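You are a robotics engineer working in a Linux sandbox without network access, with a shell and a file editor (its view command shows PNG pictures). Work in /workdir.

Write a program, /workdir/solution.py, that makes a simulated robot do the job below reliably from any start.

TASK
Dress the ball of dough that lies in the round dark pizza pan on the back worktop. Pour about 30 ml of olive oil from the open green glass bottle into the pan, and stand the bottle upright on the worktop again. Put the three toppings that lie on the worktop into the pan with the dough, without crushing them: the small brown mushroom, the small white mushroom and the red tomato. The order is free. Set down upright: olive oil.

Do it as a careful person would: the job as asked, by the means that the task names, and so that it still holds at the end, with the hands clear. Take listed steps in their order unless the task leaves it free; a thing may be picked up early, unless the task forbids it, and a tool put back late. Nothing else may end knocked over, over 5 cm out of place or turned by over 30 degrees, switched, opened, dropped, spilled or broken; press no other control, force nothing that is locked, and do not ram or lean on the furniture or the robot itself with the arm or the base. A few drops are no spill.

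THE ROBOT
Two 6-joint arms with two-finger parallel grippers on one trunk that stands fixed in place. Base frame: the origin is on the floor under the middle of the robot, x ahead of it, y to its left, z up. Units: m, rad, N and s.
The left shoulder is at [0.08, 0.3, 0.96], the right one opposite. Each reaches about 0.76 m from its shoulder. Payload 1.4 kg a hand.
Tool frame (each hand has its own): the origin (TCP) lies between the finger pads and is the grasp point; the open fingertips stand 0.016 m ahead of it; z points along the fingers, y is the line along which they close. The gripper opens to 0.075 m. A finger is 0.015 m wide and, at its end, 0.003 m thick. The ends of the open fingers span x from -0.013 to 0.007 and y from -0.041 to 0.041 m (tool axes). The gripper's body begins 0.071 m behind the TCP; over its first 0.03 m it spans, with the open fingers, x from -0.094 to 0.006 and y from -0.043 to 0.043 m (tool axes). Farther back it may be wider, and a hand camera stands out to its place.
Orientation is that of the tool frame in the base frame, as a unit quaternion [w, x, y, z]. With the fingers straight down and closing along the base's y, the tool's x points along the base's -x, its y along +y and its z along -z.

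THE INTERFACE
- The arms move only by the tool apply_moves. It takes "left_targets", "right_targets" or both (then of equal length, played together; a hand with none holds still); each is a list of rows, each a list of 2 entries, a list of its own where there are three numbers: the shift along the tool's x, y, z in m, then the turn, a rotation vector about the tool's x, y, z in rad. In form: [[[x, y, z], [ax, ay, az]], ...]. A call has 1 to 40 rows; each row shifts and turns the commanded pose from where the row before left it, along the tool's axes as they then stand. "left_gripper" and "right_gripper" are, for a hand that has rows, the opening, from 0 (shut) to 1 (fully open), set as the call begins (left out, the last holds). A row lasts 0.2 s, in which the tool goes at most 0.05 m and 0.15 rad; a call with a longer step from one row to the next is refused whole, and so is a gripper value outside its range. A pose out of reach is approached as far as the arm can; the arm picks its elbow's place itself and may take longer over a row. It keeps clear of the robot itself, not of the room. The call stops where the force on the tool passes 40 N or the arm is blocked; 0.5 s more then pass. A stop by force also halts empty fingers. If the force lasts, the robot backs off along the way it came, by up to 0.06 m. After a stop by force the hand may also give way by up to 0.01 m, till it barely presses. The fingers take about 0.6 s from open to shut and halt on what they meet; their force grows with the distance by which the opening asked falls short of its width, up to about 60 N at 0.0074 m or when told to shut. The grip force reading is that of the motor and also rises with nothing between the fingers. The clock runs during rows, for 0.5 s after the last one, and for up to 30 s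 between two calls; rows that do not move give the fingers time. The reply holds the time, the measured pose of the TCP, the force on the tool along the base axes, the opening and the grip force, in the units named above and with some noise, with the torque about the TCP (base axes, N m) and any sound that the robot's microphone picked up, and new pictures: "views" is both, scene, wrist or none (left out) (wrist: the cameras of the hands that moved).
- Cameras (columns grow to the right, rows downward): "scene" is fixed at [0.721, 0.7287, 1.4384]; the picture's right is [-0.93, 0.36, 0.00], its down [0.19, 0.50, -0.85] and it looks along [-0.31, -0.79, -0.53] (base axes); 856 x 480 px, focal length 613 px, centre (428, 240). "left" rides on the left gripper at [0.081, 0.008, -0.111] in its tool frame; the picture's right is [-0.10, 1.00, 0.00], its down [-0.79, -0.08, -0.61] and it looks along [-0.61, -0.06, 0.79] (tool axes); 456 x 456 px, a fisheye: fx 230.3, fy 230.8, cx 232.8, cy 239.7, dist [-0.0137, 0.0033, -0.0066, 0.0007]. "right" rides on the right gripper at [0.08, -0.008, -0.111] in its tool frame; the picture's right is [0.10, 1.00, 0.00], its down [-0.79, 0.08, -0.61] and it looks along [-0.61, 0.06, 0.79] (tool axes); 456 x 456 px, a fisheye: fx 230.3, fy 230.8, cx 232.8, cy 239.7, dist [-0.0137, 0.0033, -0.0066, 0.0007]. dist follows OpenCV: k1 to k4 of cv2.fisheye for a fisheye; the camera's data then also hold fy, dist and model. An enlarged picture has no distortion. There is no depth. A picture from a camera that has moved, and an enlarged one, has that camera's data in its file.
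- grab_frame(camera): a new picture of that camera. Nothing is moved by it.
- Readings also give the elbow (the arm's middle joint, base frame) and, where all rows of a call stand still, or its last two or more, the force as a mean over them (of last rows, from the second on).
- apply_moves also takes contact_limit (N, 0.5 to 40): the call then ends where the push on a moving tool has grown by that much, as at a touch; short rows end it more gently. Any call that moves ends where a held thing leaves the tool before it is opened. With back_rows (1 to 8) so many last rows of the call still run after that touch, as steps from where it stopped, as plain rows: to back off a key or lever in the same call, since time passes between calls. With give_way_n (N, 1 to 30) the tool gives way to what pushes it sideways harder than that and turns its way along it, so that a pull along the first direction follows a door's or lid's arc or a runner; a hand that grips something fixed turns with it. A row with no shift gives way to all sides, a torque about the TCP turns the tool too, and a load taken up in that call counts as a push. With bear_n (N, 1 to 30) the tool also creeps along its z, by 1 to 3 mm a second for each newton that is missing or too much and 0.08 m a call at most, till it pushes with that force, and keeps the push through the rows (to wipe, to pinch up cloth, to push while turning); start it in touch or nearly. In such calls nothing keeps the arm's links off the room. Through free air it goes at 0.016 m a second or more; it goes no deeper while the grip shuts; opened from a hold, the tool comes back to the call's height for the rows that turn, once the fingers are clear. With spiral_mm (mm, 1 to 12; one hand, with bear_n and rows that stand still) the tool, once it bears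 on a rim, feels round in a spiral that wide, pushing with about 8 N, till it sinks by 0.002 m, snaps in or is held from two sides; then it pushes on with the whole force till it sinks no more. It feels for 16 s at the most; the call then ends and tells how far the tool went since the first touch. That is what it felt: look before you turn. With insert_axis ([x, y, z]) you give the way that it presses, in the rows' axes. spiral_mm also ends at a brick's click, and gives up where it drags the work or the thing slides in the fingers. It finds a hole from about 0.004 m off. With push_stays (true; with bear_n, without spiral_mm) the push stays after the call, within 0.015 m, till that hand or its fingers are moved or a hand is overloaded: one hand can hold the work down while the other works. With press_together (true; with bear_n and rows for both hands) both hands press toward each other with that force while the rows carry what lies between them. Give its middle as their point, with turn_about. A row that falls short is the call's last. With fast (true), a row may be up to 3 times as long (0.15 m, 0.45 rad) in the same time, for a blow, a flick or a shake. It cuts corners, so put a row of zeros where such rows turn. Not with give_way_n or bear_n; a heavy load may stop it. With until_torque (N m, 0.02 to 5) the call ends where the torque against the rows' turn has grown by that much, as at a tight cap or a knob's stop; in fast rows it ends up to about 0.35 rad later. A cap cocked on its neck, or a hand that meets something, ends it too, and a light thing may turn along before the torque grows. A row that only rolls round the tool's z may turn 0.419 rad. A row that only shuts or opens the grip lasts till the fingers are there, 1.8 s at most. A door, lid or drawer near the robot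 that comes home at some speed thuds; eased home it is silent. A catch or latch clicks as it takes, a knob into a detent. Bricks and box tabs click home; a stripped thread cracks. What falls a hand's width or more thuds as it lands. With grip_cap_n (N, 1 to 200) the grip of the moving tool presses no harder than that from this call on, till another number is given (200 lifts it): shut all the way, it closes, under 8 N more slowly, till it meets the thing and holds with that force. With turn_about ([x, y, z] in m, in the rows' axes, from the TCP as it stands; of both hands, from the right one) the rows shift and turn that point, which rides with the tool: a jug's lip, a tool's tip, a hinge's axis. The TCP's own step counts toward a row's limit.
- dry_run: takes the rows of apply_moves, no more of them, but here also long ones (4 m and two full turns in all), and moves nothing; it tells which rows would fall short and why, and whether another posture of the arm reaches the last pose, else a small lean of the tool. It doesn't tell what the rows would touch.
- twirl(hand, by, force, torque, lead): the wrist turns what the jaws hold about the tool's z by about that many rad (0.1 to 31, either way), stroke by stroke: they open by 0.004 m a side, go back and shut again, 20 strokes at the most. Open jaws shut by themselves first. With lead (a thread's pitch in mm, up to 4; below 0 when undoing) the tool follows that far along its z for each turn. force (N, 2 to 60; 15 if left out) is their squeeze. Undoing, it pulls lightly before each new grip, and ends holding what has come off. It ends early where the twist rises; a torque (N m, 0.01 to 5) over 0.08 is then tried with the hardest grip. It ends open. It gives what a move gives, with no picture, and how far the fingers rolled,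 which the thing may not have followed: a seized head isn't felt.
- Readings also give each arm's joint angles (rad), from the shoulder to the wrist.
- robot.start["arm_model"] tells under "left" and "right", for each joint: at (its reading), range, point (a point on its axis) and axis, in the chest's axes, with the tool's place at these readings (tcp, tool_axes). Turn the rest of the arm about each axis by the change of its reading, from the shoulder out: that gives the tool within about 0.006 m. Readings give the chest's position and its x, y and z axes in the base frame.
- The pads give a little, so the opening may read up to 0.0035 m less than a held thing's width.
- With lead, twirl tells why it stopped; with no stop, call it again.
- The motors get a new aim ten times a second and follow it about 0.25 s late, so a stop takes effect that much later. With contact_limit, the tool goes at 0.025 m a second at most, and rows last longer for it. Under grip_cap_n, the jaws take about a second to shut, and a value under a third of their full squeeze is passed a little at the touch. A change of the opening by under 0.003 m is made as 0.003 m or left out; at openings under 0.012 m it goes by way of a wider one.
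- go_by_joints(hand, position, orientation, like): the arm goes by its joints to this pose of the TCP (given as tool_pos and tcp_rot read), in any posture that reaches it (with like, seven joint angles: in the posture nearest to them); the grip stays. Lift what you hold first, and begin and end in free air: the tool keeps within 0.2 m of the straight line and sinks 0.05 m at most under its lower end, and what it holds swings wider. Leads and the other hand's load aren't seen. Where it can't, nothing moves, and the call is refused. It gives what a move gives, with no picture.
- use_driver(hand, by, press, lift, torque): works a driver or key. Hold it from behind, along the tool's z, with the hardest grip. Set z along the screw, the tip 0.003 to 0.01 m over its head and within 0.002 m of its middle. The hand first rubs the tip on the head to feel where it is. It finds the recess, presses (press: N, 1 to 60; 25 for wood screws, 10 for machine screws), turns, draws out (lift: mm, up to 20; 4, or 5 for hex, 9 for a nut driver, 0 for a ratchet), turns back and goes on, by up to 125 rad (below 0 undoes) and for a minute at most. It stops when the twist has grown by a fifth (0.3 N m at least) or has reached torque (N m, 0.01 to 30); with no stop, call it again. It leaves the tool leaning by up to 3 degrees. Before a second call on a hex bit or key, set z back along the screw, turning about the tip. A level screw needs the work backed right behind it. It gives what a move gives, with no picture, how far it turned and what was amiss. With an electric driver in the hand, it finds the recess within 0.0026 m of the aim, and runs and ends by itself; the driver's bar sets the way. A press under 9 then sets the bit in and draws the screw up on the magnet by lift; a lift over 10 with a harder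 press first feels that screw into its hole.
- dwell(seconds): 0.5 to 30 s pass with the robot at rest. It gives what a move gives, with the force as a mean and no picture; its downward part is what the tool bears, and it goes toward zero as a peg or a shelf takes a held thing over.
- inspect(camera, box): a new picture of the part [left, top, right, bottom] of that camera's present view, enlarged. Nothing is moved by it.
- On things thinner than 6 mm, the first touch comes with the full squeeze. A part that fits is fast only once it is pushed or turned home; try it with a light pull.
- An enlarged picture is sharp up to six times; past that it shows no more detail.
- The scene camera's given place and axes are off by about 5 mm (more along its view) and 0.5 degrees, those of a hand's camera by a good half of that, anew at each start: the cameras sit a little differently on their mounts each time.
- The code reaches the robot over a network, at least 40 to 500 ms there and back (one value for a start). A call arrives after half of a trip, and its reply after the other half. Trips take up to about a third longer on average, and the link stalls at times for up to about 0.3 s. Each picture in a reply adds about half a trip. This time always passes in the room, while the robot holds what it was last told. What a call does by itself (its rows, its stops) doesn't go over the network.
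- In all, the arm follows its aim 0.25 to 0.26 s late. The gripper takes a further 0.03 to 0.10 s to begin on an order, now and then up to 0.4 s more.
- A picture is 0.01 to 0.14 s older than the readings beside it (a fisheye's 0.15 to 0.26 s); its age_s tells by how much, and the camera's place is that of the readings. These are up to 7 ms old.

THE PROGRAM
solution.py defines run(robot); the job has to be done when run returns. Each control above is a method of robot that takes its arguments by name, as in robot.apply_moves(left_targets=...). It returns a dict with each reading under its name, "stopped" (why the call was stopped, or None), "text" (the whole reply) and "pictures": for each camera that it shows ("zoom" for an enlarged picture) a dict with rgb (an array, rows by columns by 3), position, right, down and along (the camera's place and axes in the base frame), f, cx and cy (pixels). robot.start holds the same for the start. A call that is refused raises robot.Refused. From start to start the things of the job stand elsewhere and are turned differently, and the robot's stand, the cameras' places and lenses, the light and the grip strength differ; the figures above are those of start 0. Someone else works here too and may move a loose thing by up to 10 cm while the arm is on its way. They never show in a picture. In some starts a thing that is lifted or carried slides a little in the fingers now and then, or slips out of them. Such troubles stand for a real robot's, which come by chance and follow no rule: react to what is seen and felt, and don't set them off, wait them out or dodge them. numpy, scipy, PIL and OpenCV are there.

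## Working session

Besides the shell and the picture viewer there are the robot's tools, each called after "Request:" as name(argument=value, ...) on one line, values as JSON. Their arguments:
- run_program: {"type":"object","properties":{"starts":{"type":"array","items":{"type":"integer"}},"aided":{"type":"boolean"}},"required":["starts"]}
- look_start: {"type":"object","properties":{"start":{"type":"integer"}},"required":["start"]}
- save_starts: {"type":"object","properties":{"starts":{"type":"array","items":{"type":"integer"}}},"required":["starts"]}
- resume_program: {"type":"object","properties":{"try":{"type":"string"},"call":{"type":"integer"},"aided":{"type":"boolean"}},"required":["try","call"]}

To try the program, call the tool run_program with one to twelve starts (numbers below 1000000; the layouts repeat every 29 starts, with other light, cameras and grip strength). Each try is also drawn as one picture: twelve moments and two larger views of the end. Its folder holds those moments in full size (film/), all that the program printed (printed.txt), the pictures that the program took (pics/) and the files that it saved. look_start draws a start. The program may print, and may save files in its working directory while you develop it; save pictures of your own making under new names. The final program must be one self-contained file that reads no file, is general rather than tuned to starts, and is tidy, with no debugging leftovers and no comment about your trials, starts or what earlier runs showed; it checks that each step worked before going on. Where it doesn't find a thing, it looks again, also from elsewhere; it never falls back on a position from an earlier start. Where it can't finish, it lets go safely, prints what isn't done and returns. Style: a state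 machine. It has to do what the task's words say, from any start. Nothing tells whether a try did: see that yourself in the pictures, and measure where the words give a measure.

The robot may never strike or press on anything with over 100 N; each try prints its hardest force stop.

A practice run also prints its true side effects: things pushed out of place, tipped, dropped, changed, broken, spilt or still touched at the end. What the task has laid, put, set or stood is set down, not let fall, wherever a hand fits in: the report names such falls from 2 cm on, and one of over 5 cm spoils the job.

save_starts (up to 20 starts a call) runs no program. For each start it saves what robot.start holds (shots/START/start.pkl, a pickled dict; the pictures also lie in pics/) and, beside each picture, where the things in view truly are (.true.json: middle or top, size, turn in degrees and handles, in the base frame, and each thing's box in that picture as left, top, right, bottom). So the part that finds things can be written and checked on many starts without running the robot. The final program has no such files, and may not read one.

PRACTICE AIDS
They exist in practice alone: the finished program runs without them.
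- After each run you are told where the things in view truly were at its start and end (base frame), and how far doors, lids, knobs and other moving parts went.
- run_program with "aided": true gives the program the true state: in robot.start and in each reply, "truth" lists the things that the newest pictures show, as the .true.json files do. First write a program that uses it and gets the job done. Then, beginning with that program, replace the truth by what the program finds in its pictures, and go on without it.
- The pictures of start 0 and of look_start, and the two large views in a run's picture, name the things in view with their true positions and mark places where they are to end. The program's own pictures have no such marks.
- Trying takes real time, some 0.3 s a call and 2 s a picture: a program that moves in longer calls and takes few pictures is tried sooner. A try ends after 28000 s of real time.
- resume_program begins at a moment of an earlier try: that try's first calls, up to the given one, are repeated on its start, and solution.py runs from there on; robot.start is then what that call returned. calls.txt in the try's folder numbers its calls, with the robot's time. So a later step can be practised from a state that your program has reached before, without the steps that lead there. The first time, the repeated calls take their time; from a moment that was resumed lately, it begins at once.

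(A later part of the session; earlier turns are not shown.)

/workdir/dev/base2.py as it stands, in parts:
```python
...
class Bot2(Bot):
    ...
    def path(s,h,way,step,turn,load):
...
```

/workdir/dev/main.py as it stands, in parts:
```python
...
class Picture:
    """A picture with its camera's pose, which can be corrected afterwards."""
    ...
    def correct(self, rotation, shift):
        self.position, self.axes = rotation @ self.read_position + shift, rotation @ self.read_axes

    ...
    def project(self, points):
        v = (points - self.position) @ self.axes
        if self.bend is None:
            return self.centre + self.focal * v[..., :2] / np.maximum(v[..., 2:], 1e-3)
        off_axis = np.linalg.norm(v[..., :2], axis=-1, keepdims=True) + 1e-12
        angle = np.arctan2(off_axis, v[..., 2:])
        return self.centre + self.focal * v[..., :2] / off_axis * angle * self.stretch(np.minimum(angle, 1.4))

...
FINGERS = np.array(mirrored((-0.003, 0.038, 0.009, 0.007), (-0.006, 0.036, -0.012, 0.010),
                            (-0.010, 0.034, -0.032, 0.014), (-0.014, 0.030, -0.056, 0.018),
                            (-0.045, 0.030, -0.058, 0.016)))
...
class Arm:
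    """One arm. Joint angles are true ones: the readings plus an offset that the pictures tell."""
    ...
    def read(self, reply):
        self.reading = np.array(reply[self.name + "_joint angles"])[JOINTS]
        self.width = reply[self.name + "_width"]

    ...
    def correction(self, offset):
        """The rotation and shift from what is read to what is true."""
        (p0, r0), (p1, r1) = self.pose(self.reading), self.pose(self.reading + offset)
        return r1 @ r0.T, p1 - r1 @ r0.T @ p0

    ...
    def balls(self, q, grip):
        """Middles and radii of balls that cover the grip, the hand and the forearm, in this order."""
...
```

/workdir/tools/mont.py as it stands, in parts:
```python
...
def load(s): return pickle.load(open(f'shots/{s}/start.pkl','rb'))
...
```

```bash
cd /workdir && cat src/d_map.py
```

```text
# ------------------------------------------------------------------ the map

OFFSET_SPREAD = rad([1.5, 2.0, 2.0, 4.0, 3.0, 4.0])
OFFSET_DRIFT = rad([0.3, 0.4, 0.4, 0.8, 0.6, 0.8])  # over a long move


class Map:
    """Where the things are. One Kalman filter holds their places and the arms' joint offsets."""

    def __init__(self, arms):
        self.arms = arms
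        self.slot = {arm.name: slice(6 * i, 6 * i + 6) for i, arm in enumerate(arms)}
        self.slot.update({name: slice(12 + 3 * i, 15 + 3 * i) for i, name in enumerate(THINGS)})
        self.state = np.zeros(12 + 3 * len(THINGS))  # for each thing x, y and how much higher than usual it lies
        self.covariance = np.diag(np.r_[OFFSET_SPREAD, OFFSET_SPREAD, [1, 1, 0] * len(THINGS)] ** 2)
        self.last_look = {arm.name: arm.reading for arm in arms}
        self.known, self.lost, self.fallen, self.posts = set(), set(), set(), []
        self.pan_from_dough = None

    def place(self, name):
        return self.state[self.slot[name]][:2].copy()

    def looks(self, name):
        return FALLEN[name] if name in self.fallen else ROUND[name]

    def lose(self, *names):
        """Notes that things may now lie anywhere and any way up."""
        self.lost.update(names)
        self.fallen.update(FALLEN.keys() & names)

    @property
    def pan(self):
        return None if self.pan_from_dough is None else self.place("dough") + self.pan_from_dough

    @property
    def lying(self):
        return self.known - {arm.holds for arm in self.arms}

    def in_pan(self, place):
        return self.pan is not None and np.linalg.norm(place - self.pan) < FLOOR_RADIUS

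    def middle(self, name, state=None):
        point = (self.state if state is None else state)[self.slot[name]]
        ground = PAN_FLOOR if name == "dough" or self.in_pan(point[:2]) else WORKTOP
        return point + (ground + (BOTTLE_MIDDLE if name == "bottle" else ROUND[name].middle)) * UP

    def put(self, name, place, spread):
        """Notes that a thing is now about there."""
        self.state, self.covariance = self.moved(name, place, spread)
        self.known.add(name)

    def moved(self, name, place, spread):
        state, covariance, slot = self.state.copy(), self.covariance.copy(), self.slot[name]
        covariance[slot], covariance[:, slot] = 0, 0
        state[slot] = at_height(place, 0.0)
        covariance[slot, slot] = np.diag([spread, spread, 0.007 * (name in self.fallen)]) ** 2
        return state, covariance

    def weigh(self, arm, picture, name, sighting, anew):
        """How surprising a sighting is, and the filter's state after it."""
        prior, covariance = self.moved(name, sighting.point(picture), 0.3) if anew else (self.state, self.covariance)
        state, slopes = prior, np.zeros((3, len(prior)))
        slopes[:, self.slot[name]] = np.eye(3)
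        for _ in range(3):
            middle = self.middle(name, state)
            if arm:
                offset = state[self.slot[arm.name]]
                picture.correct(*arm.correction(offset))
                points, axes = arm.chain(arm.reading + offset)[2:]
                slopes[:, self.slot[arm.name]] = np.cross(middle - points, axes).T
            view = sighting.point(picture) - picture.position
            along = np.outer(view, view)
            across = sighting.across if arm else sighting.across + 0.012
            noise = sighting.along ** 2 * along + across ** 2 * (view @ view * np.eye(3) - along)
            miss = sighting.point(picture) - middle + slopes @ (state - prior)
            weight = np.linalg.inv(slopes @ covariance @ slopes.T + noise + 0.0015 ** 2 * np.eye(3))
            gain = covariance @ slopes.T @ weight
            state = prior + gain @ miss
        return miss @ weight @ miss, state, covariance - gain @ slopes @ covariance

    def take(self, arm, picture, name, sightings, anew):
        """Takes the sighting that best fits the thing in its known place, or anew in another one."""
        options = []
        for sighting in sightings if anew or name in self.known else []:
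            surprise, state, covariance = self.weigh(arm, picture, name, sighting, anew)
            middle = self.middle(name, state)
            if surprise < 20 and not anew or surprise < 10 and self.could_be(name, sighting, picture.position, middle):
                options.append((30 * sighting.quality - surprise, state, covariance))
        if options:
            _, self.state, self.covariance = best_of(options)
            self.known.add(name)
            for each in self.arms:
                each.offset = self.state[self.slot[each.name]]
        if arm:
            picture.correct(*arm.correction(arm.offset))
        return bool(options)

    def could_be(self, name, sighting, eye, middle):
        """Whether a sighting in a new place may be believed: it is clear, and no other thing is in its way."""
        if name in self.known - self.lost and (sighting.along > 0.1 or np.linalg.norm(middle - self.middle(name)) > 0.14):
            return False
        line = np.linspace(eye, middle, 200)
        hidden = any(np.linalg.norm(line - self.middle(other), axis=1).min() < max(ROUND[other].radius, 0.03)
                     for other in (self.lying & set(ROUND)) - self.lost - {name})
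        return not hidden and in_work_area(middle) and sighting.quality > 0.68

    def absorb(self, pictures):
        """Updates the map from pictures by arm (None: the scene camera) and returns the round things seen."""
        drift, found, seen = np.r_[np.zeros(12), [0.0007, 0.0007, 0] * len(THINGS)], [], set()
        for arm, picture in pictures.items():
            if arm:
                travel = np.linalg.norm(arm.reading - self.last_look[arm.name])
                drift[self.slot[arm.name]] = OFFSET_DRIFT * np.clip(travel, 0.15, 1)
                self.last_look[arm.name] = arm.reading
            for name in ROUND:
                if all(each.holds != name for each in self.arms):
                    sightings = find_round(picture, self.looks(name), self.middle(name) if name in self.known else None)
                    if sightings:
                        found.append((arm, picture, name, sightings))
        self.covariance = self.covariance + np.diag(drift ** 2)
        found.sort(key=lambda each: min(sighting.along for sighting in each[3]))
        for elsewhere in (False, True):
            waiting, found = found, []
            for arm, picture, name, sightings in waiting:
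                if self.take(arm, picture, name, sightings, anew=elsewhere and name not in seen):
                    seen.add(name)
                else:
                    found.append((arm, picture, name, sightings))
        return seen

    def absorb_bottle(self, arm, picture):
        """Updates the bottle's place, if the picture shows it upright."""
        if arm:
            picture.correct(*arm.correction(arm.offset))
        near = "bottle" in self.known - self.lost
        low, high = (self.place("bottle") - 0.13, self.place("bottle") + 0.13) if near else WORK_AREA
        sighting = find_bottle(picture, low, high)
        return sighting is not None and any(self.take(arm, picture, "bottle", [sighting], anew) for anew in (False, True))

    def absorb_pan(self, pictures):
        """Finds the pan's rim round the dough, which counts as lying in the middle unless it clearly does not."""
        quality, middle = best_of([measure_pan(picture, self.place("dough")) for picture in pictures])
        if quality > 0.35:
            aside = middle - self.place("dough")
            self.pan_from_dough = aside if np.linalg.norm(aside) > 0.02 and quality > 0.45 else np.zeros(2)
        return quality > 0.35

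    def obstacles(self, without):
        """Upright cylinders (x, y, radius, top) round all that stands on the worktop."""
        cylinders = [(*post, 0.028, WORKTOP + 0.15) for post in self.posts]
        for name in self.lying - {without}:
            x, y, z = self.middle(name)
            if name == "bottle":
                cylinders += [(x, y, 0.031, WORKTOP + 0.15), (x, y, 0.017, WORKTOP + BOTTLE_HEIGHT)]
            else:
                thing = ROUND[name]
                top = z - thing.middle + thing.top
                cylinders += [(x, y, thing.radius, (z + top) / 2), (x, y, 0.8 * thing.radius, top)]
        return np.array(cylinders).reshape(-1, 4)

    def clearance(self, arm, postures, grip=None, without=None):
        """The least gap between the arm and anything else, in each posture."""
        grip = arm.grip if grip is None else grip
        middles, radii = arm.balls(np.asarray(postures), grip)
        cylinders = self.obstacles(without)
        beside = np.linalg.norm(middles[..., None, :2] - cylinders[:, :2], axis=-1) - cylinders[:, 2]
        above = middles[..., 2:] - cylinders[:, 3]
        if self.pan is not None:
            from_wall = abs(np.linalg.norm(middles[..., None, :2] - self.pan, axis=-1) - PAN_RADIUS + 0.005) - 0.006
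            beside, above = np.dstack([beside, from_wall]), np.dstack([above, middles[..., 2:] - PAN_RIM])
        gaps = np.hypot(np.maximum(beside, 0), np.maximum(above, 0)) + np.minimum(np.maximum(beside, above), 0)
        # the fingers and what they hold are meant to come close to the worktop
        ground = middles[..., 2:] - WORKTOP + 0.025 * (np.arange(len(radii)) < len(grip))[:, None]
        other = self.arms[arm is self.arms[0]]
        other_middles, other_radii = other.balls(other.q, other.grip)
        apart = np.linalg.norm(middles[..., None, :] - other_middles, axis=-1) - other_radii - 0.01
        return (np.dstack([gaps, ground, apart]).min(-1) - radii).min(-1)


# ------------------------------------------------------------------ planning

ROOMY = 0.03
STANDOFFS = (0.09, 0.045, 0.0)
LIFT = 0.055
SPOT_BEARINGS = {"white": rad(-70), "tomato": rad(-160), "brown": rad(100)}


def lifted(position, rotation, height=LIFT):
    """A pose above the given one, drawn back a little to spare a stretched arm."""
    return position + height * (UP - 0.25 * at_height(rotation[:, 2], 0.0)), rotation


def backed(position, rotation, distance):
    return position - distance * rotation[:, 2], rotation


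def awkwardness(arm, swing):
    """Turning the hand aside counts more where the wrist then swings out over the cluttered ends of the worktop."""
    return abs(swing) * (2.5 if swing * arm.side < 0 else 1)


def strain(path):
    """A nearly straight arm is to be avoided: it is slow, and its force readings are poor."""
    return 0.03 * max(rad(55) - min(q[2] for q in path), 0)


def best_of(options):
    return max(options, key=lambda option: option[0], default=None)


def plan_route(world, arm, goal):
    """Postures that lead to goal with room to spare, over things if need be."""
    def options():
        yield [goal]
        for height in (0.04, 0.09, 0.15, 0.22):
            up, down = arm.rise(arm.q, height), arm.rise(goal, height)[::-1]
            yield up + [goal]
            yield down + [goal]
            yield up + down + [goal]
            if arm.holds != "bottle":
                yield up + [arm.home] + down + [goal]

    rated = []
    for path in options():
        postures = dense([arm.q] + path)
        gaps, positions = world.clearance(arm, postures), arm.pose(postures)[0]
        wanted = np.minimum(*(gaps[end] + 0.2 * np.linalg.norm(positions - positions[end], axis=1) for end in (0, -1)))
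        rated.append(((gaps - np.minimum(wanted, ROOMY)).min(), gaps.min() - min(gaps[0], 0.006), path))
        if rated[-1][0] > -0.003:
            return path
    _, spare, path = best_of(rated)
    if spare < -0.003:
        raise Trouble("there is no free way")
    return path


def plan_spot(world, arm, name, pitch, held):
    """The score and tool pose for setting down a topping, held at that point of the tool, beside the dough."""
    thing, options = ROUND[name], []
    grip = gripping(2 * thing.radius + 0.012)
    others = [other for other in world.known & set(ROUND) if other != name]
    for angle in rad(np.arange(0, 360, 15)):
        spot = at_height(world.pan + 0.1 * heading(angle)[:2], PAN_FLOOR + max(world.middle(name)[2] - WORKTOP, 0.02))
        room = min(np.linalg.norm(spot[:2] - world.place(other)) - ROUND[other].radius - thing.radius
                   + 0.015 * (other == "dough") for other in others)
        for swing in rad([0, 20, -20]) if room > 0.015 else []:
            rotation = attitude(bearing(spot - arm.shoulder) + swing, pitch)
            pose = spot - rotation @ held, rotation
            path = arm.follow([lifted(*pose), pose, backed(*pose, 0.05)])
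            if path is not None:
                gap = min(world.clearance(arm, dense(path), grip, without=name).min(), 0.018)
                options.append((gap + 0.5 * min(room - ROOMY, 0) - 0.004 * abs(swing) - strain(path)
                                + 0.002 * (np.cos(angle - SPOT_BEARINGS[name]) - 1), pose))
    return best_of(options)


def topping_grasp_pose(world, name, rotation):
    """At full stretch, where the fingers lie low, they take the thing nearer to their tips."""
    middle = world.middle(name)
    return backed(at_height(middle, max(middle[2], WORKTOP + 0.024)), rotation, 0.006 * (-rotation[2, 2] < np.sin(rad(38))))


def plan_topping_grasp(world, name):
    """The arm and tool axes with which a topping is best taken and set down again."""
    middle, options = world.middle(name), []
    for arm in sorted(world.arms, key=lambda arm: np.linalg.norm(middle - arm.shoulder)):
        for pitch in rad([58, 51, 66, 45, 40, 36, 33]):
            grasps = []
            for swing in rad([0, 15, -15, 30, -30, 45, -45, 60, -60]):
                pose = topping_grasp_pose(world, name, attitude(bearing(middle - arm.shoulder) + swing, pitch))
                path = arm.follow([backed(*pose, STANDOFFS[0]), pose, lifted(*pose)])
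                if path is not None:
                    gap = min(world.clearance(arm, dense(path), FINGERS, without=name).min(), 0.025)
                    if gap > 0.003:
                        grasps.append((gap - 0.004 * awkwardness(arm, swing) - strain(path), pose[1]))
            if grasps:
                score, rotation = best_of(grasps)
                spot = plan_spot(world, arm, name, pitch, np.zeros(3))
                options.append((score + (spot[0] if spot else -0.01) - 0.006 * abs(pitch - rad(55)), arm, rotation))
                if options[-1][0] > 0.038:
                    return arm, rotation
        if options and best_of(options)[0] > 0.02:
            break
    if not options:
        raise Trouble(f"the {ROUND[name].label} cannot be reached")
    return best_of(options)[1:]


def bottle_grasp_pose(world, rotation, height):
    return at_height(world.place("bottle") + 0.008 * unit(rotation[:2, 2]), WORKTOP + height), rotation


def plan_bottle_grasp(world, arm):
    """The tool axes and the height for taking the bottle from the side."""
    options = []
    for height, pitch, dislike in ((0.095, rad(21), 0.0), (0.102, rad(24), 0.002), (0.110, rad(27), 0.005)):
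        for swing in rad([0, 12, -12, 24, -24, 36, -36]):
            rotation = attitude(bearing(world.middle("bottle") - arm.shoulder) + swing, pitch)
            pose = bottle_grasp_pose(world, rotation, height)
            path = arm.follow([backed(*pose, STANDOFFS[0]), pose, lifted(*pose)])
            if path is not None:
                gap = min(world.clearance(arm, dense(path), FINGERS, without="bottle").min(), 0.025)
                if gap > 0.003:
                    options.append((gap - dislike - 0.01 * awkwardness(arm, swing), rotation, height))
    if not options:
        raise Trouble("the bottle cannot be reached")
    return best_of(options)[1:]


def plan_pour_spot(world, arm):
    """Where the oil is to land: on the pan's floor near the robot, well clear of the dough and the wall."""
    angles = rad(180 + arm.side * np.array([50, 35, 65, 20, 5, -10]))
    spots = world.pan + 0.098 * heading(angles)[:, :2]
    return spots[np.argmax(np.minimum(np.linalg.norm(spots - world.place("dough"), axis=1), 0.09))]


def plan_pour(world, arm, spot, foot, axis):
    """Postures that roll the held bottle, a step at a time, from upright until its mouth is low over the spot."""
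    mouth, grasp_pitch, options = foot + BOTTLE_HEIGHT * axis, np.arctan2(-axis[2], -axis[0]), []
    rolls = rad(np.r_[0:78:8, 78:102:0.8])
    for low_pitch, swing in [(rad(pitch), rad(swing)) for pitch in (5, 14) for swing in (15, 5, 25, -5, 35)]:
        yaw, poses = bearing(at_height(spot, 0.0) - arm.shoulder) + arm.side * swing, []
        for roll in rolls:
            pitch = np.interp(roll, rad([0, 64]), [grasp_pitch, low_pitch])
            rotation = attitude(yaw, pitch, arm.side * roll)
            rising = (rotation @ axis)[2]
            height = WORKTOP + 0.08 + BOTTLE_HEIGHT * max(rising, 0) + 0.031 * np.sqrt(1 - min(rising ** 2, 1))
            short = 0.08 * max(1 - roll / rad(56), 0) * heading(yaw + arm.side * rad(70))
            poses.append((at_height(spot, height) + short - rotation @ mouth, rotation))
        path = arm.follow(poses, arm.q)
        if path is not None:
            gap = min(world.clearance(arm, path).min(), 0.025)
            if gap > 0.003:
                options.append((gap - strain(path) - 0.001 * len(options), path))
                if options[-1][0] > 0.015:
                    break
    if not options:
        raise Trouble("there is no room to pour")
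    return best_of(options)[1]


def plan_stand(world, arm, wish, pose_at):
    """The free place for the bottle nearest to wish; pose_at gives the tool's pose for a place of its foot."""
    options = []
    for shift in [(0, 0)] + [distance * heading(angle)[:2] for distance in (0.02, 0.04, 0.07, 0.1)
                             for angle in rad([-90, 90, -45, 45, 0])]:
        stand = wish + np.r_[shift, 0]
        pose = pose_at(stand)
        path = arm.follow([lifted(*pose), pose, backed(*pose, 0.06)], arm.q)
        if path is not None and np.linalg.norm(stand[:2] - world.pan) > PAN_RADIUS + 0.033:
            gap = min(world.clearance(arm, dense(path[:2])).min(), world.clearance(arm, dense(path[1:]), FINGERS).min())
            if gap > 0.002:
                return stand
            options.append((gap, stand))
    return best_of(options)[1] if options else wish


def plan_view(world, arm, target, views):
    """The first posture with room to spare in which the camera sees target from (yaw, elevation, distance)."""
    for yaw, elevation, distance in views:
        rotation = attitude(yaw + arm.side * rad(12), elevation + rad(5))
        eye = target - distance * attitude(yaw, elevation)[:, 2]
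        q = arm.solve(eye - rotation @ CAMERA, rotation)
        if q is not None and world.clearance(arm, [q])[0] > ROOMY:
            return q
    raise Trouble("there is no place to look from")
```

```bash
cd /workdir && cat src/e_job.py
```

```text
# ------------------------------------------------------------------ the robot

STILL = [[0.0, 0.0, 0.0], [0.0, 0.0, 0.0]]


class Body:
    """Moves the arms and takes pictures."""

    def __init__(self, robot):
        self.robot = robot
        self.arms = Arm("left", robot.start), Arm("right", robot.start)
        self.world = Map(self.arms)
        self.time = 0.0

    def note(self, reply):
        self.time = reply["time_s"]
        for arm in self.arms:
            arm.read(reply)

    def play(self, arm, rows, **options):
        for first in range(0, len(rows), 40):
            try:
                reply = self.robot.apply_moves(**{arm.name + "_targets": rows[first:first + 40]}, **options)
            except self.robot.Refused as refusal:
                arm.restart()
                raise Trouble(f"a move was refused: {refusal}")
            self.note(reply)
            if reply["stopped"] or "out of reach" in reply["text"]:
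                arm.restart()
                raise Trouble(reply["stopped"] or f"the {arm.name} hand fell short")

    def move(self, arm, path, speed=1.0, load=None, trim=None):
        load, trim = arm.load if load is None else load, arm.trim if trim is None else trim
        self.play(arm, arm.rows(path, speed, load, trim) + [STILL])

    def straight(self, arm, pose, **options):
        """Moves the tool to a pose near by in a straight line."""
        start = arm.pose(arm.q)[0]
        path = arm.follow([((start + pose[0]) / 2, pose[1]), pose], arm.q, SLACK)
        if path is None:
            raise Trouble(f"the {arm.name} hand cannot get there")
        self.move(arm, path, **options)

    def travel(self, arm, goal, **options):
        self.move(arm, plan_route(self.world, arm, goal), trim=np.zeros(6), **options)

    def travel_to(self, arm, pose, **options):
        goal = arm.solve(*pose, slack=SLACK)
        if goal is None:
            raise Trouble(f"the {arm.name} hand cannot get there")
        self.travel(arm, goal, **options)

    def go_home(self, *arms):
        for arm in arms:
            if abs(arm.q - arm.home).max() > 0.15:
                self.travel(arm, arm.home)

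    def withdraw(self, arm, distance):
        """Draws the open hand back along its fingers, as far as it can up to distance."""
        pose = arm.pose(arm.q)
        for way in np.arange(distance, 0.02, -0.015):
            path = arm.follow([backed(*pose, way / 2), backed(*pose, way)], arm.q, SLACK)
            if path is not None:
                return self.move(arm, path, speed=0.5)

    def settle(self, arm, tolerance, tries=3):
        """Makes up for what the soft joints fall short by."""
        for _ in range(tries):
            self.come_to_rest(arm)
            (p0, r0), (p1, r1) = arm.pose(), arm.pose(arm.q)
            if max(np.linalg.norm(p1 - p0), 0.1 * np.linalg.norm(turn_vector(r0.T @ r1))) < tolerance:
                return
            self.move(arm, [arm.q], trim=arm.trim + np.clip(0.7 * (arm.aim - arm.reading), -0.03, 0.03))

    def fingers(self, arm, width, force=200, rows=3):
        self.play(arm, [STILL] * rows, grip_cap_n=force, **{arm.name + "_gripper": float(min(width / OPENING, 1))})

    def wait(self, seconds):
        self.note(self.robot.dwell(seconds=seconds))

    def come_to_rest(self, arm):
        for _ in range(4):
            before = arm.reading
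            self.wait(0.5)
            if abs(arm.reading - before).max() < 0.004:
                return

    def picture(self, arm):
        """A picture from an arm's camera, or without an arm from the scene camera."""
        if not arm:
            return Picture(self.robot.grab_frame(camera="scene")["pictures"]["scene"])
        self.come_to_rest(arm)
        picture = Picture(self.robot.grab_frame(camera=arm.name)["pictures"][arm.name])
        picture.correct(*arm.correction(arm.offset))
        return picture

    def look(self, arm):
        """A new picture, with which the map is updated, and the round things that it shows."""
        picture = self.picture(arm)
        return picture, self.world.absorb({arm: picture})

    def enlarged(self, arm, box):
        picture = Picture(self.robot.inspect(camera=arm.name, box=box)["pictures"]["zoom"])
        picture.correct(*arm.correction(arm.offset))
        return picture


# ------------------------------------------------------------------ the state machine

# (x, y outward, z, yaw outward, pitch) of further places to look from, high over everything
LOOKOUTS = [(0.38, 0.14, 1.11, rad(10), rad(50)), (0.48, 0.20, 1.11, rad(-15), rad(53)),
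            (0.38, 0.38, 1.11, rad(-20), rad(50))]


class Job:
    """Each state is a method that does one step, checks it and returns the next state."""
    TRIES, TROUBLES, STEPS = 6, 25, 300

    def __init__(self, robot):
        self.body = Body(robot)
        self.world = self.body.world
        self.pourer, self.watcher = self.body.arms
        self.arm = self.target = None
        self.tries = dict.fromkeys(["bottle", *TOPPINGS], 0)
        self.setbacks = 0  # troubles since the thing in the hand was taken
        self.missing, self.checked = {*THINGS, "pan"}, False
        self.oil, self.oil_done = 0.0, False
        self.stand = None  # where the bottle belongs

    def run(self):
        state, troubles = self.raise_hands, 0
        for _ in range(self.STEPS):
            try:
                state = state()
            except (Trouble, ValueError, self.body.robot.Refused) as trouble:
                print(f"{state.__name__}: {trouble}")
                troubles += 1
                holding = any(arm.holds for arm in self.body.arms)
                state = self.recover if troubles < self.TROUBLES or holding else None
            if state is None:
                break
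        self.report()

    # ---- looking and choosing

    def raise_hands(self):
        for arm in self.body.arms:
            self.body.move(arm, arm.rise(arm.q, max(1.12 - arm.pose()[0][2], 0.01)) + [arm.home], speed=0.8)
        return self.survey

    def survey(self):
        """Finds everything afresh, with the hands at home."""
        body, world = self.body, self.world
        body.go_home(*body.arms)
        pictures = {arm: body.picture(arm) for arm in (*body.arms, None)}
        self.missing = {*THINGS, "pan"}
        self.take_stock(pictures)
        world.posts = [post for post in find_brown_posts(pictures.values())
                       if all(np.linalg.norm(post - world.place(name)) > 0.045 for name in world.known)]
        if self.missing or any(self.tries.get(name, 0) > 2 for name in world.lost):
            return self.search
        world.lost.clear()
        return self.choose

    def take_stock(self, pictures):
        world = self.world
        self.missing -= world.absorb(pictures)
        for arm, picture in pictures.items():
            if world.absorb_bottle(arm, picture):
                self.missing.discard("bottle")
        if "dough" not in self.missing and world.absorb_pan(pictures.values()):
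            self.missing.discard("pan")

    def search(self):
        """Looks from elsewhere for what is missing."""
        body, world = self.body, self.world
        world.lose(*self.missing)
        for x, y, z, yaw, pitch in LOOKOUTS:
            for arm in body.arms:
                body.travel_to(arm, (np.array([x, y * arm.side, z]), attitude(yaw * arm.side, pitch)))
                self.take_stock({arm: body.picture(arm), None: body.picture(None)})
                body.go_home(arm)
            if not self.missing:
                break
        world.lost &= self.missing
        return self.choose

    def undone(self):
        in_pan = [name for name in self.world.known if self.world.in_pan(self.world.place(name))]
        return ["bottle"] * (not self.oil_done or "bottle" in in_pan) + [name for name in TOPPINGS if name not in in_pan]

    def choose(self):
        """Picks the next thing to handle; when none is left, everything is looked over once more."""
        for name in self.undone():
            if self.tries[name] < self.TRIES and not self.missing & {name, "pan"}:
                self.target, self.checked = name, False
                self.tries[name] += 1
                return self.watch_pan if name == "bottle" else self.take_topping
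        if self.checked:
            return None
        self.checked = True
        return self.survey

    def approach(self, arm, grasp_pose, find):
        """Brings the open hand to the target in stages, looking at each; False if the target has been moved."""
        body, world = self.body, self.world
        self.arm, self.setbacks, planned = arm, 0, world.place(self.target)
        body.travel_to(arm, backed(*grasp_pose(), STANDOFFS[0]))
        for standoff in STANDOFFS[1:] + (None,):
            if not find() and standoff is not None:
                world.lose(self.target)
                raise Trouble(f"the {label(self.target)} is not where it was")
            if np.linalg.norm(world.place(self.target) - planned) > 0.025:
                body.withdraw(arm, 0.05)
                return False
            if standoff is not None or np.linalg.norm(grasp_pose()[0] - arm.pose()[0]) > 0.004:
                body.straight(arm, backed(*grasp_pose(), standoff or 0.0), speed=0.5)
                body.settle(arm, 0.003)
        return True

    # ---- the oil

    def watch_pan(self):
        """Brings the free hand's camera to where it sees the oil land."""
        body, world, arm = self.body, self.world, self.watcher
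        self.spot = plan_pour_spot(world, self.pourer)
        views = [(-arm.side * rad(yaw), rad(elevation), distance) for elevation in (48, 42)
                 for distance in (0.36, 0.32) for yaw in (68, 56, 80, 44)]
        body.travel(arm, plan_view(world, arm, at_height(self.spot, PAN_FLOOR), views))
        return self.carry_bottle if self.pourer.holds else self.sight_bottle

    def sees_bottle(self):
        return self.world.absorb_bottle(self.pourer, self.body.look(self.pourer)[0])

    def sight_bottle(self):
        """Looks at the bottle from close by, but from a height at which the hand cannot touch it."""
        world, arm = self.world, self.pourer
        rotation = attitude(bearing(world.middle("bottle") - arm.shoulder), rad(48))
        self.body.travel_to(arm, backed(at_height(world.place("bottle"), WORKTOP + 0.15), rotation, 0.125))
        self.sees_bottle()
        return self.take_bottle

    def take_bottle(self):
        body, world, arm = self.body, self.world, self.pourer
        rotation, height = plan_bottle_grasp(world, arm)
        if not self.approach(arm, lambda: bottle_grasp_pose(world, rotation, height), self.sees_bottle):
            return self.choose
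        body.fingers(arm, 0, rows=5)
        if not 0.054 < arm.width < 0.066:
            raise Trouble("the fingers did not close on the bottle")
        position, rotation = arm.pose()
        foot, self.tilts = world.middle("bottle") - BOTTLE_MIDDLE * UP, []
        if self.stand is None:
            self.stand, self.stand_yaw, self.stand_trim = foot, bearing(rotation[:, 2]), arm.trim
        self.hold_bottle((foot - position) @ rotation * [1, 0, 1], UP @ rotation)
        body.straight(arm, (position + 0.012 * UP, rotation), speed=0.25, load=BOTTLE_WEIGHT)
        body.straight(arm, lifted(position, rotation, 0.07), speed=0.3, trim=np.zeros(6))
        body.settle(arm, 0.012, tries=2)
        self.check_bottle()
        return self.stand_bottle if self.oil_done else self.carry_bottle

    def hold_bottle(self, foot, axis):
        """Notes how the bottle sits in the tool frame."""
        arm, self.foot, self.axis = self.pourer, foot, axis
        heights = np.array([0.018, 0.05, 0.08, 0.11, 0.135, 0.165, 0.187])
        balls = np.c_[foot + heights[:, None] * axis, np.interp(heights, *BOTTLE.T) + 0.002]
        arm.holds, arm.grip, arm.mass_at = "bottle", gripping(arm.width, balls), foot + BOTTLE_MASS_HEIGHT * axis
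        self.least_width = arm.width - 0.006

    def check_bottle(self):
        """Makes sure that the bottle is still held, and follows it if it has slid."""
        arm = self.pourer
        picture, _ = self.body.look(arm)
        if arm.width < self.least_width:
            raise Trouble("the bottle has slipped")
        position, rotation = arm.pose()
        foot, axis, quality = measure_bottle(picture, position + rotation @ self.foot, rotation @ self.axis,
                                             0.008, 0.05, up_to=0.085)
        foot, axis = (foot - position) @ rotation, axis @ rotation
        self.measured = foot, axis, quality
        if quality > 0.5 and np.linalg.norm(foot - self.foot) > 0.007:
            self.hold_bottle(foot, axis)

    def tilt(self, q):
        return np.arccos(np.clip((self.pourer.pose(q)[1] @ self.axis)[2], -1, 1))

    def pan_in_place(self):
        """Looks whether the pan still stands where the pour was aimed."""
        picture, seen = self.body.look(self.watcher)
        if "dough" not in seen:
            raise Trouble("the pan is not in sight")
        floor = at_height(self.world.pan, PAN_FLOOR) + PAN_RADIUS * heading(np.linspace(0, 2 * np.pi, 24))
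        pixels = np.clip(picture.project(floor), 0, picture.size - 1)
        self.box = [int(n) for n in (*pixels.min(0), *pixels.max(0))]
        return np.linalg.norm(plan_pour_spot(self.world, self.pourer) - self.spot) < 0.015

    def carry_bottle(self):
        """Takes the bottle over the pan and tips it as far as is sure to bring no oil."""
        body, world, arm = self.body, self.world, self.pourer
        if not self.pan_in_place():
            return self.watch_pan
        body.travel(arm, plan_pour(world, arm, self.spot, self.foot, self.axis)[0], speed=0.5)
        body.settle(arm, 0.008)
        self.check_bottle()
        if not self.pan_in_place():
            return self.watch_pan
        self.tilts = plan_pour(world, arm, self.spot, self.foot, self.axis)
        body.move(arm, [q for q in self.tilts if self.tilt(q) < DRY_TILT], speed=0.6)
        body.settle(arm, 0.008)
        if not self.pan_in_place():
            raise Trouble("the pan has been moved")
        return self.start_flow

    def measure_oil(self):
        arm, view = self.pourer, self.body.enlarged(self.watcher, self.box)
        if arm.width < self.least_width:
            raise Trouble("the bottle has slipped")
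        self.oil = self.puddle.volume(view, arm.balls(arm.reading + arm.offset, arm.grip))
        return view

    def start_flow(self):
        """Tips the bottle in small steps until oil runs into the pan."""
        body, arm, dry = self.body, self.pourer, self.oil < 0.2
        views = [body.enlarged(self.watcher, self.box) if dry else self.measure_oil()] * 2
        before = 0.0 if dry else self.oil + 0.3
        for q in self.tilts:
            if self.tilt(q) >= DRY_TILT:
                if dry:
                    self.puddle = Puddle(self.world.pan, self.spot, views[-2])
                body.move(arm, [q])
                views.append(self.measure_oil())
                if self.oil > before + 0.2:
                    return self.dose
        self.tries["bottle"] = self.TRIES
        raise Trouble("no oil came")

    def roll(self, angle):
        """Tips the bottle farther, or back, by the last joint alone."""
        arm = self.pourer
        q = arm.q - arm.side * angle * np.eye(6)[5]
        if abs(q[5] - arm.offset[5]) > arm.limits[1, 5] or self.tilt(q) > rad(105):
            raise Trouble("the bottle cannot be tipped any farther")
        self.body.move(arm, [q])

    def dose(self):
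        """Keeps a thin stream going, stops short, lets the puddle spread, and tops it up if need be."""
        body = self.body
        for _ in range(4):
            rate = 0.5
            while self.oil + 1.5 + 3.5 * rate < OIL_WANTED:
                before, began = self.oil, body.time
                self.roll(rad(0.25) if rate < np.clip((OIL_WANTED - self.oil) / 10, 0.45, 1.2) else 0.0)
                self.measure_oil()
                rate = max(self.oil - before, 0) / (body.time - began)
            self.roll(rad(-7))
            body.wait(8)
            self.measure_oil()
            if self.oil > OIL_WANTED - 3.3:
                break
            self.roll(rad(7))
        return self.right_bottle

    def right_bottle(self):
        """Rights the bottle over the pan, the way it was tipped."""
        arm = self.pourer
        self.oil_done = self.oil > 0.8 * OIL_WANTED
        path = [q for q in self.tilts[::-1] if self.tilt(q) < self.tilt(arm.q) - rad(4)]
        if path:
            self.body.move(arm, path, speed=0.6)
        self.tilts = []
        self.check_bottle()
        return self.stand_bottle

    def stand_bottle(self):
        """Carries the bottle back and sets it down where it stood, or beside that place if it is taken."""
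        body, world, arm = self.body, self.world, self.pourer

        def pose_at(foot):
            rotation = attitude(self.stand_yaw, np.arctan2(-self.axis[2], -self.axis[0]))
            return foot - rotation @ self.foot, rotation

        for _ in range(3):
            stand = plan_stand(world, arm, self.stand, pose_at)
            body.travel_to(arm, lifted(*pose_at(stand), 0.06), speed=0.5)
            body.settle(arm, 0.006)
            self.check_bottle()
            if np.linalg.norm(plan_stand(world, arm, stand, pose_at) - stand) < 0.01:
                break
        body.straight(arm, pose_at(stand + 0.015 * UP), speed=0.4)
        body.settle(arm, 0.004)
        body.straight(arm, pose_at(stand - 0.002 * UP), speed=0.2, load=0.0, trim=self.stand_trim)
        self.stand = stand
        return self.release_bottle

    def release_bottle(self):
        body, world, arm = self.body, self.world, self.pourer
        arm.holds, arm.grip = None, FINGERS
        world.put("bottle", self.stand, 0.01)
        body.fingers(arm, arm.width + 0.006)
        body.fingers(arm, OPENING)
        body.withdraw(arm, STANDOFFS[0])
        if not self.sees_bottle():
            world.lose("bottle")
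            return self.survey
        body.go_home(*body.arms)
        return self.choose

    # ---- the toppings

    def take_topping(self):
        body, world, name = self.body, self.world, self.target
        arm, rotation = plan_topping_grasp(world, name)
        body.go_home(body.arms[arm is body.arms[0]])
        if not self.approach(arm, lambda: topping_grasp_pose(world, name, rotation), lambda: name in body.look(arm)[1]):
            return self.choose
        body.fingers(arm, 0, force=SOFT_GRIP, rows=7)
        if not ROUND[name].radius < arm.width < 0.071:
            raise Trouble(f"the fingers did not close on the {label(name)}")
        position, rotation = arm.pose()
        self.origin, self.grasp_axes, self.least_width = world.middle(name), rotation, 0.5 * arm.width
        self.hold_topping((self.origin - position) @ rotation)
        body.straight(arm, lifted(position, rotation), speed=0.4, trim=np.zeros(6))
        body.settle(arm, 0.012, tries=2)
        self.check_topping()
        return self.place_topping

    def hold_topping(self, held):
        """Notes where the topping's middle sits in the tool frame."""
        arm, self.held = self.arm, held * [1, 0, 1]
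        arm.holds, arm.grip = self.target, gripping(arm.width, np.r_[self.held, ROUND[self.target].radius])

    def check_topping(self):
        """Makes sure that the topping is still held, and follows it if it has slid."""
        arm, thing = self.arm, self.world.looks(self.target)
        picture, _ = self.body.look(arm)
        if arm.width < self.least_width:
            raise Trouble(f"the {thing.label} has slipped")
        position, rotation = arm.pose()
        view = position + rotation @ self.held - picture.position
        sighting = measure_round(picture, thing, unit(view), thing.radius / np.linalg.norm(view), held=True)
        self.measured = None
        if sighting is not None:
            # the fingers cover its sides, so only its direction counts, not its size
            held = (picture.position + picture.axes @ unit(sighting.offset) * np.linalg.norm(view) - position) @ rotation
            self.measured = held
            if 0.003 < np.linalg.norm(held - self.held) < 0.025:
                self.hold_topping(held)

    def place_topping(self):
        """Carries the topping to a free spot beside the dough and sets it down there."""
        body, world, arm, name = self.body, self.world, self.arm, self.target
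        pitch = np.arcsin(-self.grasp_axes[2, 2])
        spots = [(plan_spot(world, arm, name, pitch + lean, self.held), lean) for lean in rad([0, -7, 7, -14, 14])]
        spot = best_of([(spot[0] - 0.04 * abs(lean), spot[1]) for spot, lean in spots if spot])
        if spot is None:
            raise Trouble("there is no room in the pan")
        (position, rotation), pan = spot[1], world.pan
        middle = position + rotation @ self.held
        body.travel_to(arm, lifted(position, rotation), speed=0.6)
        self.check_topping()
        if np.linalg.norm(world.pan - pan) > 0.02:
            return self.place_topping
        return self.set_down(middle + at_height(world.pan - pan, 0.0), rotation)

    def return_topping(self):
        """Puts a topping that cannot be brought into the pan back where it lay."""
        self.body.travel_to(self.arm, lifted(self.origin - self.grasp_axes @ self.held, self.grasp_axes), speed=0.5)
        return self.set_down(self.origin, self.grasp_axes)

    def set_down(self, middle, rotation):
        body, arm = self.body, self.arm
        body.straight(arm, (middle + 0.014 * UP - rotation @ self.held, rotation), speed=0.4)
        body.settle(arm, 0.003)
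        self.check_topping()
        body.straight(arm, (middle + 0.001 * UP - rotation @ self.held, rotation), speed=0.3)
        body.settle(arm, 0.004, tries=2)
        arm.holds, arm.grip = None, gripping(arm.width + 0.014)
        self.world.put(self.target, middle, 0.01)
        body.fingers(arm, arm.width + 0.014, force=SOFT_GRIP, rows=4)
        body.withdraw(arm, 0.08)
        body.fingers(arm, OPENING, rows=1)
        arm.grip = FINGERS
        return self.choose if self.target in body.look(arm)[1] else self.survey

    # ---- when something has gone wrong

    def recover(self):
        """Sets down what is still held, frees the hand, and has everything looked at again."""
        body, arm = self.body, self.arm
        if arm is None:
            return self.survey
        body.come_to_rest(arm)
        self.setbacks += 1
        position, rotation = arm.pose()
        if arm.holds and self.setbacks < 5:
            if arm.holds != "bottle" and arm.width > self.least_width:
                return self.place_topping if self.setbacks < 3 else self.return_topping
            if arm.holds == "bottle" and arm.width > self.least_width:
                return self.right_bottle
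            if arm.holds == "bottle" and arm.width > 0.02 and position[2] > WORKTOP + BOTTLE_HEIGHT:
                self.hold_bottle(-0.18 * self.axis, self.axis)  # it hangs by its neck
                return self.right_bottle
        if arm.holds:
            self.world.lose(arm.holds)
            self.world.put(arm.holds, position, 0.03)
        arm.holds, arm.grip, arm.load, self.arm = None, FINGERS, 0.0, None
        body.fingers(arm, OPENING)
        body.withdraw(arm, STANDOFFS[0])
        return self.survey

    def report(self):
        faults = [f"the {label(name)} is not in the pan" for name in self.undone() if name != "bottle"]
        faults += ["the bottle stands in the pan"] * (self.oil_done and "bottle" in self.undone())
        faults += [f"only about {self.oil:.0f} ml of oil is poured"] * (not self.oil_done)
        faults += [f"the {label(name)} was not seen in order at the end" for name in sorted(self.missing)]
        print("Not done: " + "; ".join(faults) if faults else f"Done, with about {self.oil:.0f} ml of oil.")


def run(robot):
    Job(robot).run()
```

```bash
cd /workdir && cat dev/hook.py dev/x5.py tools/build.sh dev/pud.py dev/lev.py dev/lev2.py dev/x2.py dev/x3.py
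```

```text
# ================= development hook (not part of the final program)
import pickle, time as _time, traceback
np.set_printoptions(precision=4, suppress=True, linewidth=200)
def _truth(r):
    T={}
    for t in r.get('truth',[]):
        n=t['name']
        if n=='mushroom': n='mush'+str(sum(k.startswith('mush') for k in T))
        n={'dough ball':'dough','olive oil bottle':'bottle','pizza pan':'pan','pepper mill':'mill'}.get(n,n)
        if 'centre' in t and (n in('dough','bottle','pan','mill','tomato') or n.startswith('mush')): T[n]=t
    return T
class _Rec:
    def __init__(s,robot):
        s.r=robot;s.start=robot.start;s.Refused=robot.Refused;s.log=[('start',{},robot.start,{})];s.job=None;s.state=''
    def __getattr__(s,name):
        def f(**kw):
            r=getattr(s.r,name)(**kw);j=s.job
            note=dict(state=s.state,target=j.target,x=j.world.state.copy(),known=set(j.world.known),fallen=set(j.world.fallen),pan=j.world.pan,
                      arms={a.name:(a.aim,a.trim,a.commanded,a.load,a.holds) for a in j.body.arms},measured=getattr(j,'measured',None),held=getattr(j,'held',None),foot=getattr(j,'foot',None),axis=getattr(j,'axis',None),spot=getattr(j,'spot',None),oil=j.oil,posts=list(j.world.posts))
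            s.log.append((name,kw,r,note));return r
        return f
def _dev(robot):
    rec=_Rec(robot);job=Job(rec);rec.job=job
    for n in ('raise_hands survey search right_bottle return_topping choose watch_pan sight_bottle take_bottle carry_bottle start_flow dose stand_bottle release_bottle take_topping place_topping recover').split():
        if not hasattr(job,n): continue
        def wrap(fn,n=n):
            def g():
                rec.state=n;return fn()
            g.__name__=n;return g
        setattr(job,n,wrap(getattr(job,n)))
    return rec,job
def run(robot):
    rec,job=_dev(robot)
    if 'DEV' in globals(): DEV(rec,job)
    try: job.run()
    finally: pickle.dump(rec.log,open('log.pkl','wb'))
def DEV(rec,job):
    body,world=job.body,job.world
    def go():
        job.raise_hands();job.survey();L,R=body.arms
        body.travel_to(L,(np.array([.50,.14,1.14]),attitude(0.,0.)))
        target=np.array([.41,.14,1.15])
        q=plan_view(world,R,target,[(rad(y),rad(e),d) for e in(0,8,15,22) for d in(.36,.32,.40) for y in(90,80,70)])
        body.travel(R,q)
        for roll in(0,45,90,-45,-90):
            body.move(L,[L.solve(np.array([.50,.14,1.14]),attitude(0.,0.,rad(roll)),L.q)]);body.wait(1)
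            p=body.picture(R);u=p.project(target);rec.inspect(camera='right',box=[int(v) for v in np.clip([*(u-130),*(u+130)],0,455)])
    job.run=go
#!/bin/sh
# build.sh [extra dev files]: without arguments the clean program
cd /workdir; cat src/a_head.py src/b_vision.py src/c_arm.py src/d_map.py src/e_job.py > dev/main.py
cat dev/main.py "$@" > solution.py
import sys;sys.path.insert(0,'dev')
from main import *
import pickle
np.set_printoptions(precision=3,suppress=True,linewidth=200)
def zooms(run):
    L=pickle.load(open(f'runs/{run}/log.pkl','rb'));arms=Arm('left',L[0][2]),Arm('right',L[0][2]);out=[];t=0
    for i,(n,kw,r,note) in enumerate(L[1:],1):
        if 'left_joint angles' in r:
            for a in arms:a.read(r)
        t=r.get('time_s',t)
        if n=='inspect' and kw['camera']=='right':
            p=Picture(r['pictures']['zoom']);p.correct(*arms[1].correction(note['x'][6:12]))
            rot=arms[0].pose(arms[0].reading+note['x'][:6])[1]
            a=arms[0];h=np.array([0.018,0.05,0.08,0.11,0.135,0.165,0.187]);B=a.balls(a.reading+note['x'][:6],gripping(a.width,np.c_[note['foot']+h[:,None]*note['axis'],np.interp(h,*BOTTLE.T)+.002]))
            out.append(dict(B=B,i=i,t=t,pic=p,note=note,tilt=np.degrees(np.arccos((rot@note['axis'])[2])),j6=np.degrees(arms[0].reading[5]),aim6=np.degrees(note['arms']['left'][0][5])))
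    return L,out
if __name__=='__main__':
  rows=[]
  for run in sys.argv[1:]:
    L,Z=zooms(run);k=[z['note']['state'] for z in Z].index('dose');n=Z[k]['note']
    P=Puddle(n['pan'],n['spot'],Z[k-3]['pic']);print(run,Z[0]['pic'].size,Z[0]['pic'].focal);ims=[];s=''
    for j,z in enumerate(Z[k-3:]):
        v=P.volume(z['pic'],z['B']);W=P.wet(z['pic'],*z['B']);o=z['B'][0]-z['pic'].position;H=~(unit(P.points-z['pic'].position)@unit(o).T<np.sqrt(1-z['B'][1]**2/(o**2).sum(1))).all(-1);s+=f"{z['t']:.0f}s {z['tilt']:.1f} {v:.1f} | "
        im=(255*(z['pic'].sample(z['pic'].rgb,z['pic'].project(P.points))/255)**.7).astype(np.uint8)[...,::-1].copy()
        cv2.drawContours(im,cv2.findContours(H.astype(np.uint8),cv2.RETR_EXTERNAL,cv2.CHAIN_APPROX_SIMPLE)[0],-1,(255,255,0),1);cv2.drawContours(im,cv2.findContours(W.astype(np.uint8),cv2.RETR_EXTERNAL,cv2.CHAIN_APPROX_SIMPLE)[0],-1,(0,0,255),1);cv2.putText(im,f'{v:.1f}',(3,14),0,.5,(0,255,255));ims.append(im)
    print(s[-130:]);rows.append(np.hstack([ims[int(j)] for j in [len(ims)//2,-4,-3,-2]]))
  cv2.imwrite('view/a.png',np.vstack([np.hstack(rows[k:k+2]) for k in range(0,len(rows)-1,2)]))
import sys;sys.path.insert(0,'dev')
from main import *
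import pickle
np.set_printoptions(precision=3,suppress=True,linewidth=200)
RES=0.0003
def rect(p,foot,axis,z0=-0.008,z1=0.125,half=0.036):
    v=p.position-foot;e1=unit(v-axis*(v@axis));e2=np.cross(axis,e1)
    y,z=np.meshgrid(np.arange(-half,half,RES),np.arange(z1,z0,-RES))
    d=v@e1;R=0.0305
    # unwrap the near wall
    x=np.sqrt(np.maximum(R*R-y*y,0))
    im=p.sample(p.rgb,p.project(foot+y[...,None]*e2+x[...,None]*e1+z[...,None]*axis))[...,::-1]
    im=np.clip(255*(im/max(np.percentile(im,70)*2.2,60))**.7,0,255).astype(np.uint8).copy()
    for k in range(0,125,5):
        r=int(round((z1-k/1e3)/RES));im[r,:(22 if k%10==0 else 10)]=(0,255,255);im[r,-(22 if k%10==0 else 10):]=(0,255,255)
        if k%10==0:cv2.putText(im,str(k),(0,r-2),0,.38,(0,255,255))
    return im
def views(run):
    L=pickle.load(open(f'runs/{run}/log.pkl','rb'));arms=Arm('left',L[0][2]),Arm('right',L[0][2]);out=[]
    for i,(n,kw,r,note) in enumerate(L[1:-1],1):
        if 'left_joint angles' in r:
            for a in arms:a.read(r)
        if n=='grab_frame' and kw['camera']=='left' and note['state'] in('take_bottle','carry_bottle','stand_bottle','release_bottle'):
            x=L[i+1][3]['x'];p=Picture(r['pictures']['left']);p.correct(*arms[0].correction(x[:6]))
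            pos,rot=arms[0].pose(arms[0].reading+x[:6])
            if note['arms']['left'][4]: f,a,q=measure_bottle(p,pos+rot@note['foot'],rot@note['axis'],.008,.05,up_to=.085)
            else: f,a,q=measure_bottle(p,at_height(x[24:26],WORKTOP),UP,.005,.015)
            out.append((i,note['state'],p,f,a,q))
    return out
if __name__=='__main__':
    rows=[]
    for run in sys.argv[1:]:
        V=views(run);ims=[]
        for i,st,p,f,a,q in V[:2]+V[-5:]:
            im=rect(p,f,a);cv2.putText(im,f'{i} {st[:5]} {q:.2f} t{np.degrees(np.arccos(a[2])):.1f}',(30,12),0,.45,(255,255,255));ims.append(im)
        rows.append(np.hstack(ims))
    cv2.imwrite('view/a.png',np.vstack(rows))
from lev import *
def zviews(run):
    L=pickle.load(open(f'runs/{run}/log.pkl','rb'));arms=Arm('left',L[0][2]),Arm('right',L[0][2]);out=[]
    for i,(n,kw,r,note) in enumerate(L[1:-1],1):
        if 'left_joint angles' in r:
            for a in arms:a.read(r)
        if n=='inspect' and kw['camera']=='left':
            x=note['x'];p=Picture(r['pictures']['zoom']);p.correct(*arms[0].correction(x[:6]))
            pos,rot=arms[0].pose(arms[0].reading+x[:6])
            if note['arms']['left'][4]: f,a,q=measure_bottle(p,pos+rot@note['foot'],rot@note['axis'],.006,.04,up_to=.085)
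            else: f,a,q=measure_bottle(p,at_height(x[24:26],WORKTOP),UP,.004,.01,up_to=.1)
            out.append((i,note['state'],p,f,a,q))
    return out
if __name__=='__main__':
    rows=[]
    for run in sys.argv[1:]:
        V=zviews(run);ims=[]
        pick=[[v for v in V if v[1]==s] for s in('take_bottle','release_bottle','carry_bottle','right_bottle')]
        for i,st,p,f,a,q in [x[-1] for x in pick]:
            im=rect(p,f,a,z0=-.005,z1=.09);cv2.putText(im,f'{run[9:]}:{i} {st[:5]} {q:.2f} t{np.degrees(np.arccos(a[2])):.1f}',(30,12),0,.45,(255,255,255));ims.append(im)
        rows.append(np.hstack(ims))
    if len(rows)%2: rows.append(0*rows[0])
    cv2.imwrite('view/a.png',np.vstack([np.hstack(rows[k:k+2]) for k in range(0,len(rows),2)]))
def DEV(rec,job):
    body=job.body;chk=job.check_bottle;rel=job.release_bottle
    def zoom_bottle():
        a=job.pourer;p=rec.log[-1][2]['pictures'].get('left')
        if p is None: return
        p=Picture(p);p.correct(*a.correction(a.offset));pos,rot=a.pose()
        if a.holds: foot,axis=pos+rot@job.foot,rot@job.axis
        else: foot,axis=at_height(job.world.place('bottle'),WORKTOP),UP
        px=np.clip(p.project(bottle_outline(p.position,foot-.008*axis,axis,.10)[0]),12,443)
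        rec.inspect(camera='left',box=[int(v) for v in (*(px.min(0)-10),*(px.max(0)+10))])
    def check():
        chk()
        if rec.state in('carry_bottle','right_bottle'): zoom_bottle()
    job.check_bottle=check
    ab=job.world.absorb_bottle;cnt={'take_bottle':0}
    def absorb(arm,pic):
        ok=ab(arm,pic)
        if rec.state=='release_bottle' or rec.state=='take_bottle' and np.linalg.norm(arm.pose()[0][:2]-job.world.place('bottle'))>.06:
            zoom_bottle()
            if rec.state=='release_bottle' and hasattr(job,'box'): rec.inspect(camera='right',box=job.box)
        return ok
    job.world.absorb_bottle=absorb
def DEV(rec,job):
    """toppings only, each let go once in mid carry"""
    body=job.body;job.oil_done=True;play=body.play;done=set()
    def play2(arm,rows,**o):
        if rec.state=='place_topping' and job.target not in done and len(rows)>8:
            done.add(job.target);k=int(len(rows)*{'white':.3,'tomato':.3,'brown':.35}[job.target])
            play(arm,rows[:k]);play(arm,rows[k:k+2],grip_cap_n=200,**{arm.name+'_gripper':1.0});body.fingers(arm,0);arm.restart();raise Trouble('test drop')
        play(arm,rows,**o)
    body.play=play2
```

```bash
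cd /workdir && cat > dev/hand2.py <<'EOF'
import sys;sys.path.insert(0,'dev')
from main import *
import pickle
L=pickle.load(open('runs/024_start23/log.pkl','rb'));arms=Arm('left',L[0][2]),Arm('right',L[0][2]);ims=[]
for i,(n,kw,r,note) in enumerate(L[1:],1):
    if 'left_joint angles' in r:
        for a in arms:a.read(r)
    if n=='inspect':
        p=Picture(r['pictures']['zoom']);p.correct(*arms[1].correction(note['x'][6:12]))
        a=arms[0];m,rr=a.balls(a.reading+note['x'][:6],FINGERS)
        im=(255*(p.rgb/255)**.7).astype(np.uint8)[...,::-1].copy()
        for k,(c,R) in enumerate(zip(m,rr)):
            u=p.project(c);d=np.linalg.norm(c-p.position);v=(c-p.position)@p.axes
            cv2.circle(im,tuple(int(x) for x in u),int(p.focal[0]*R/v[2]),(0,255,255) if k<len(FINGERS) else (255,255,0),1)
        ims.append(cv2.resize(im,(600,600)))
ims.append(0*ims[0])
cv2.imwrite('view/a.png',np.vstack([np.hstack(ims[:3]),np.hstack(ims[3:6])]))
EOF
python dev/hand2.py
```

```text
(no output)
```

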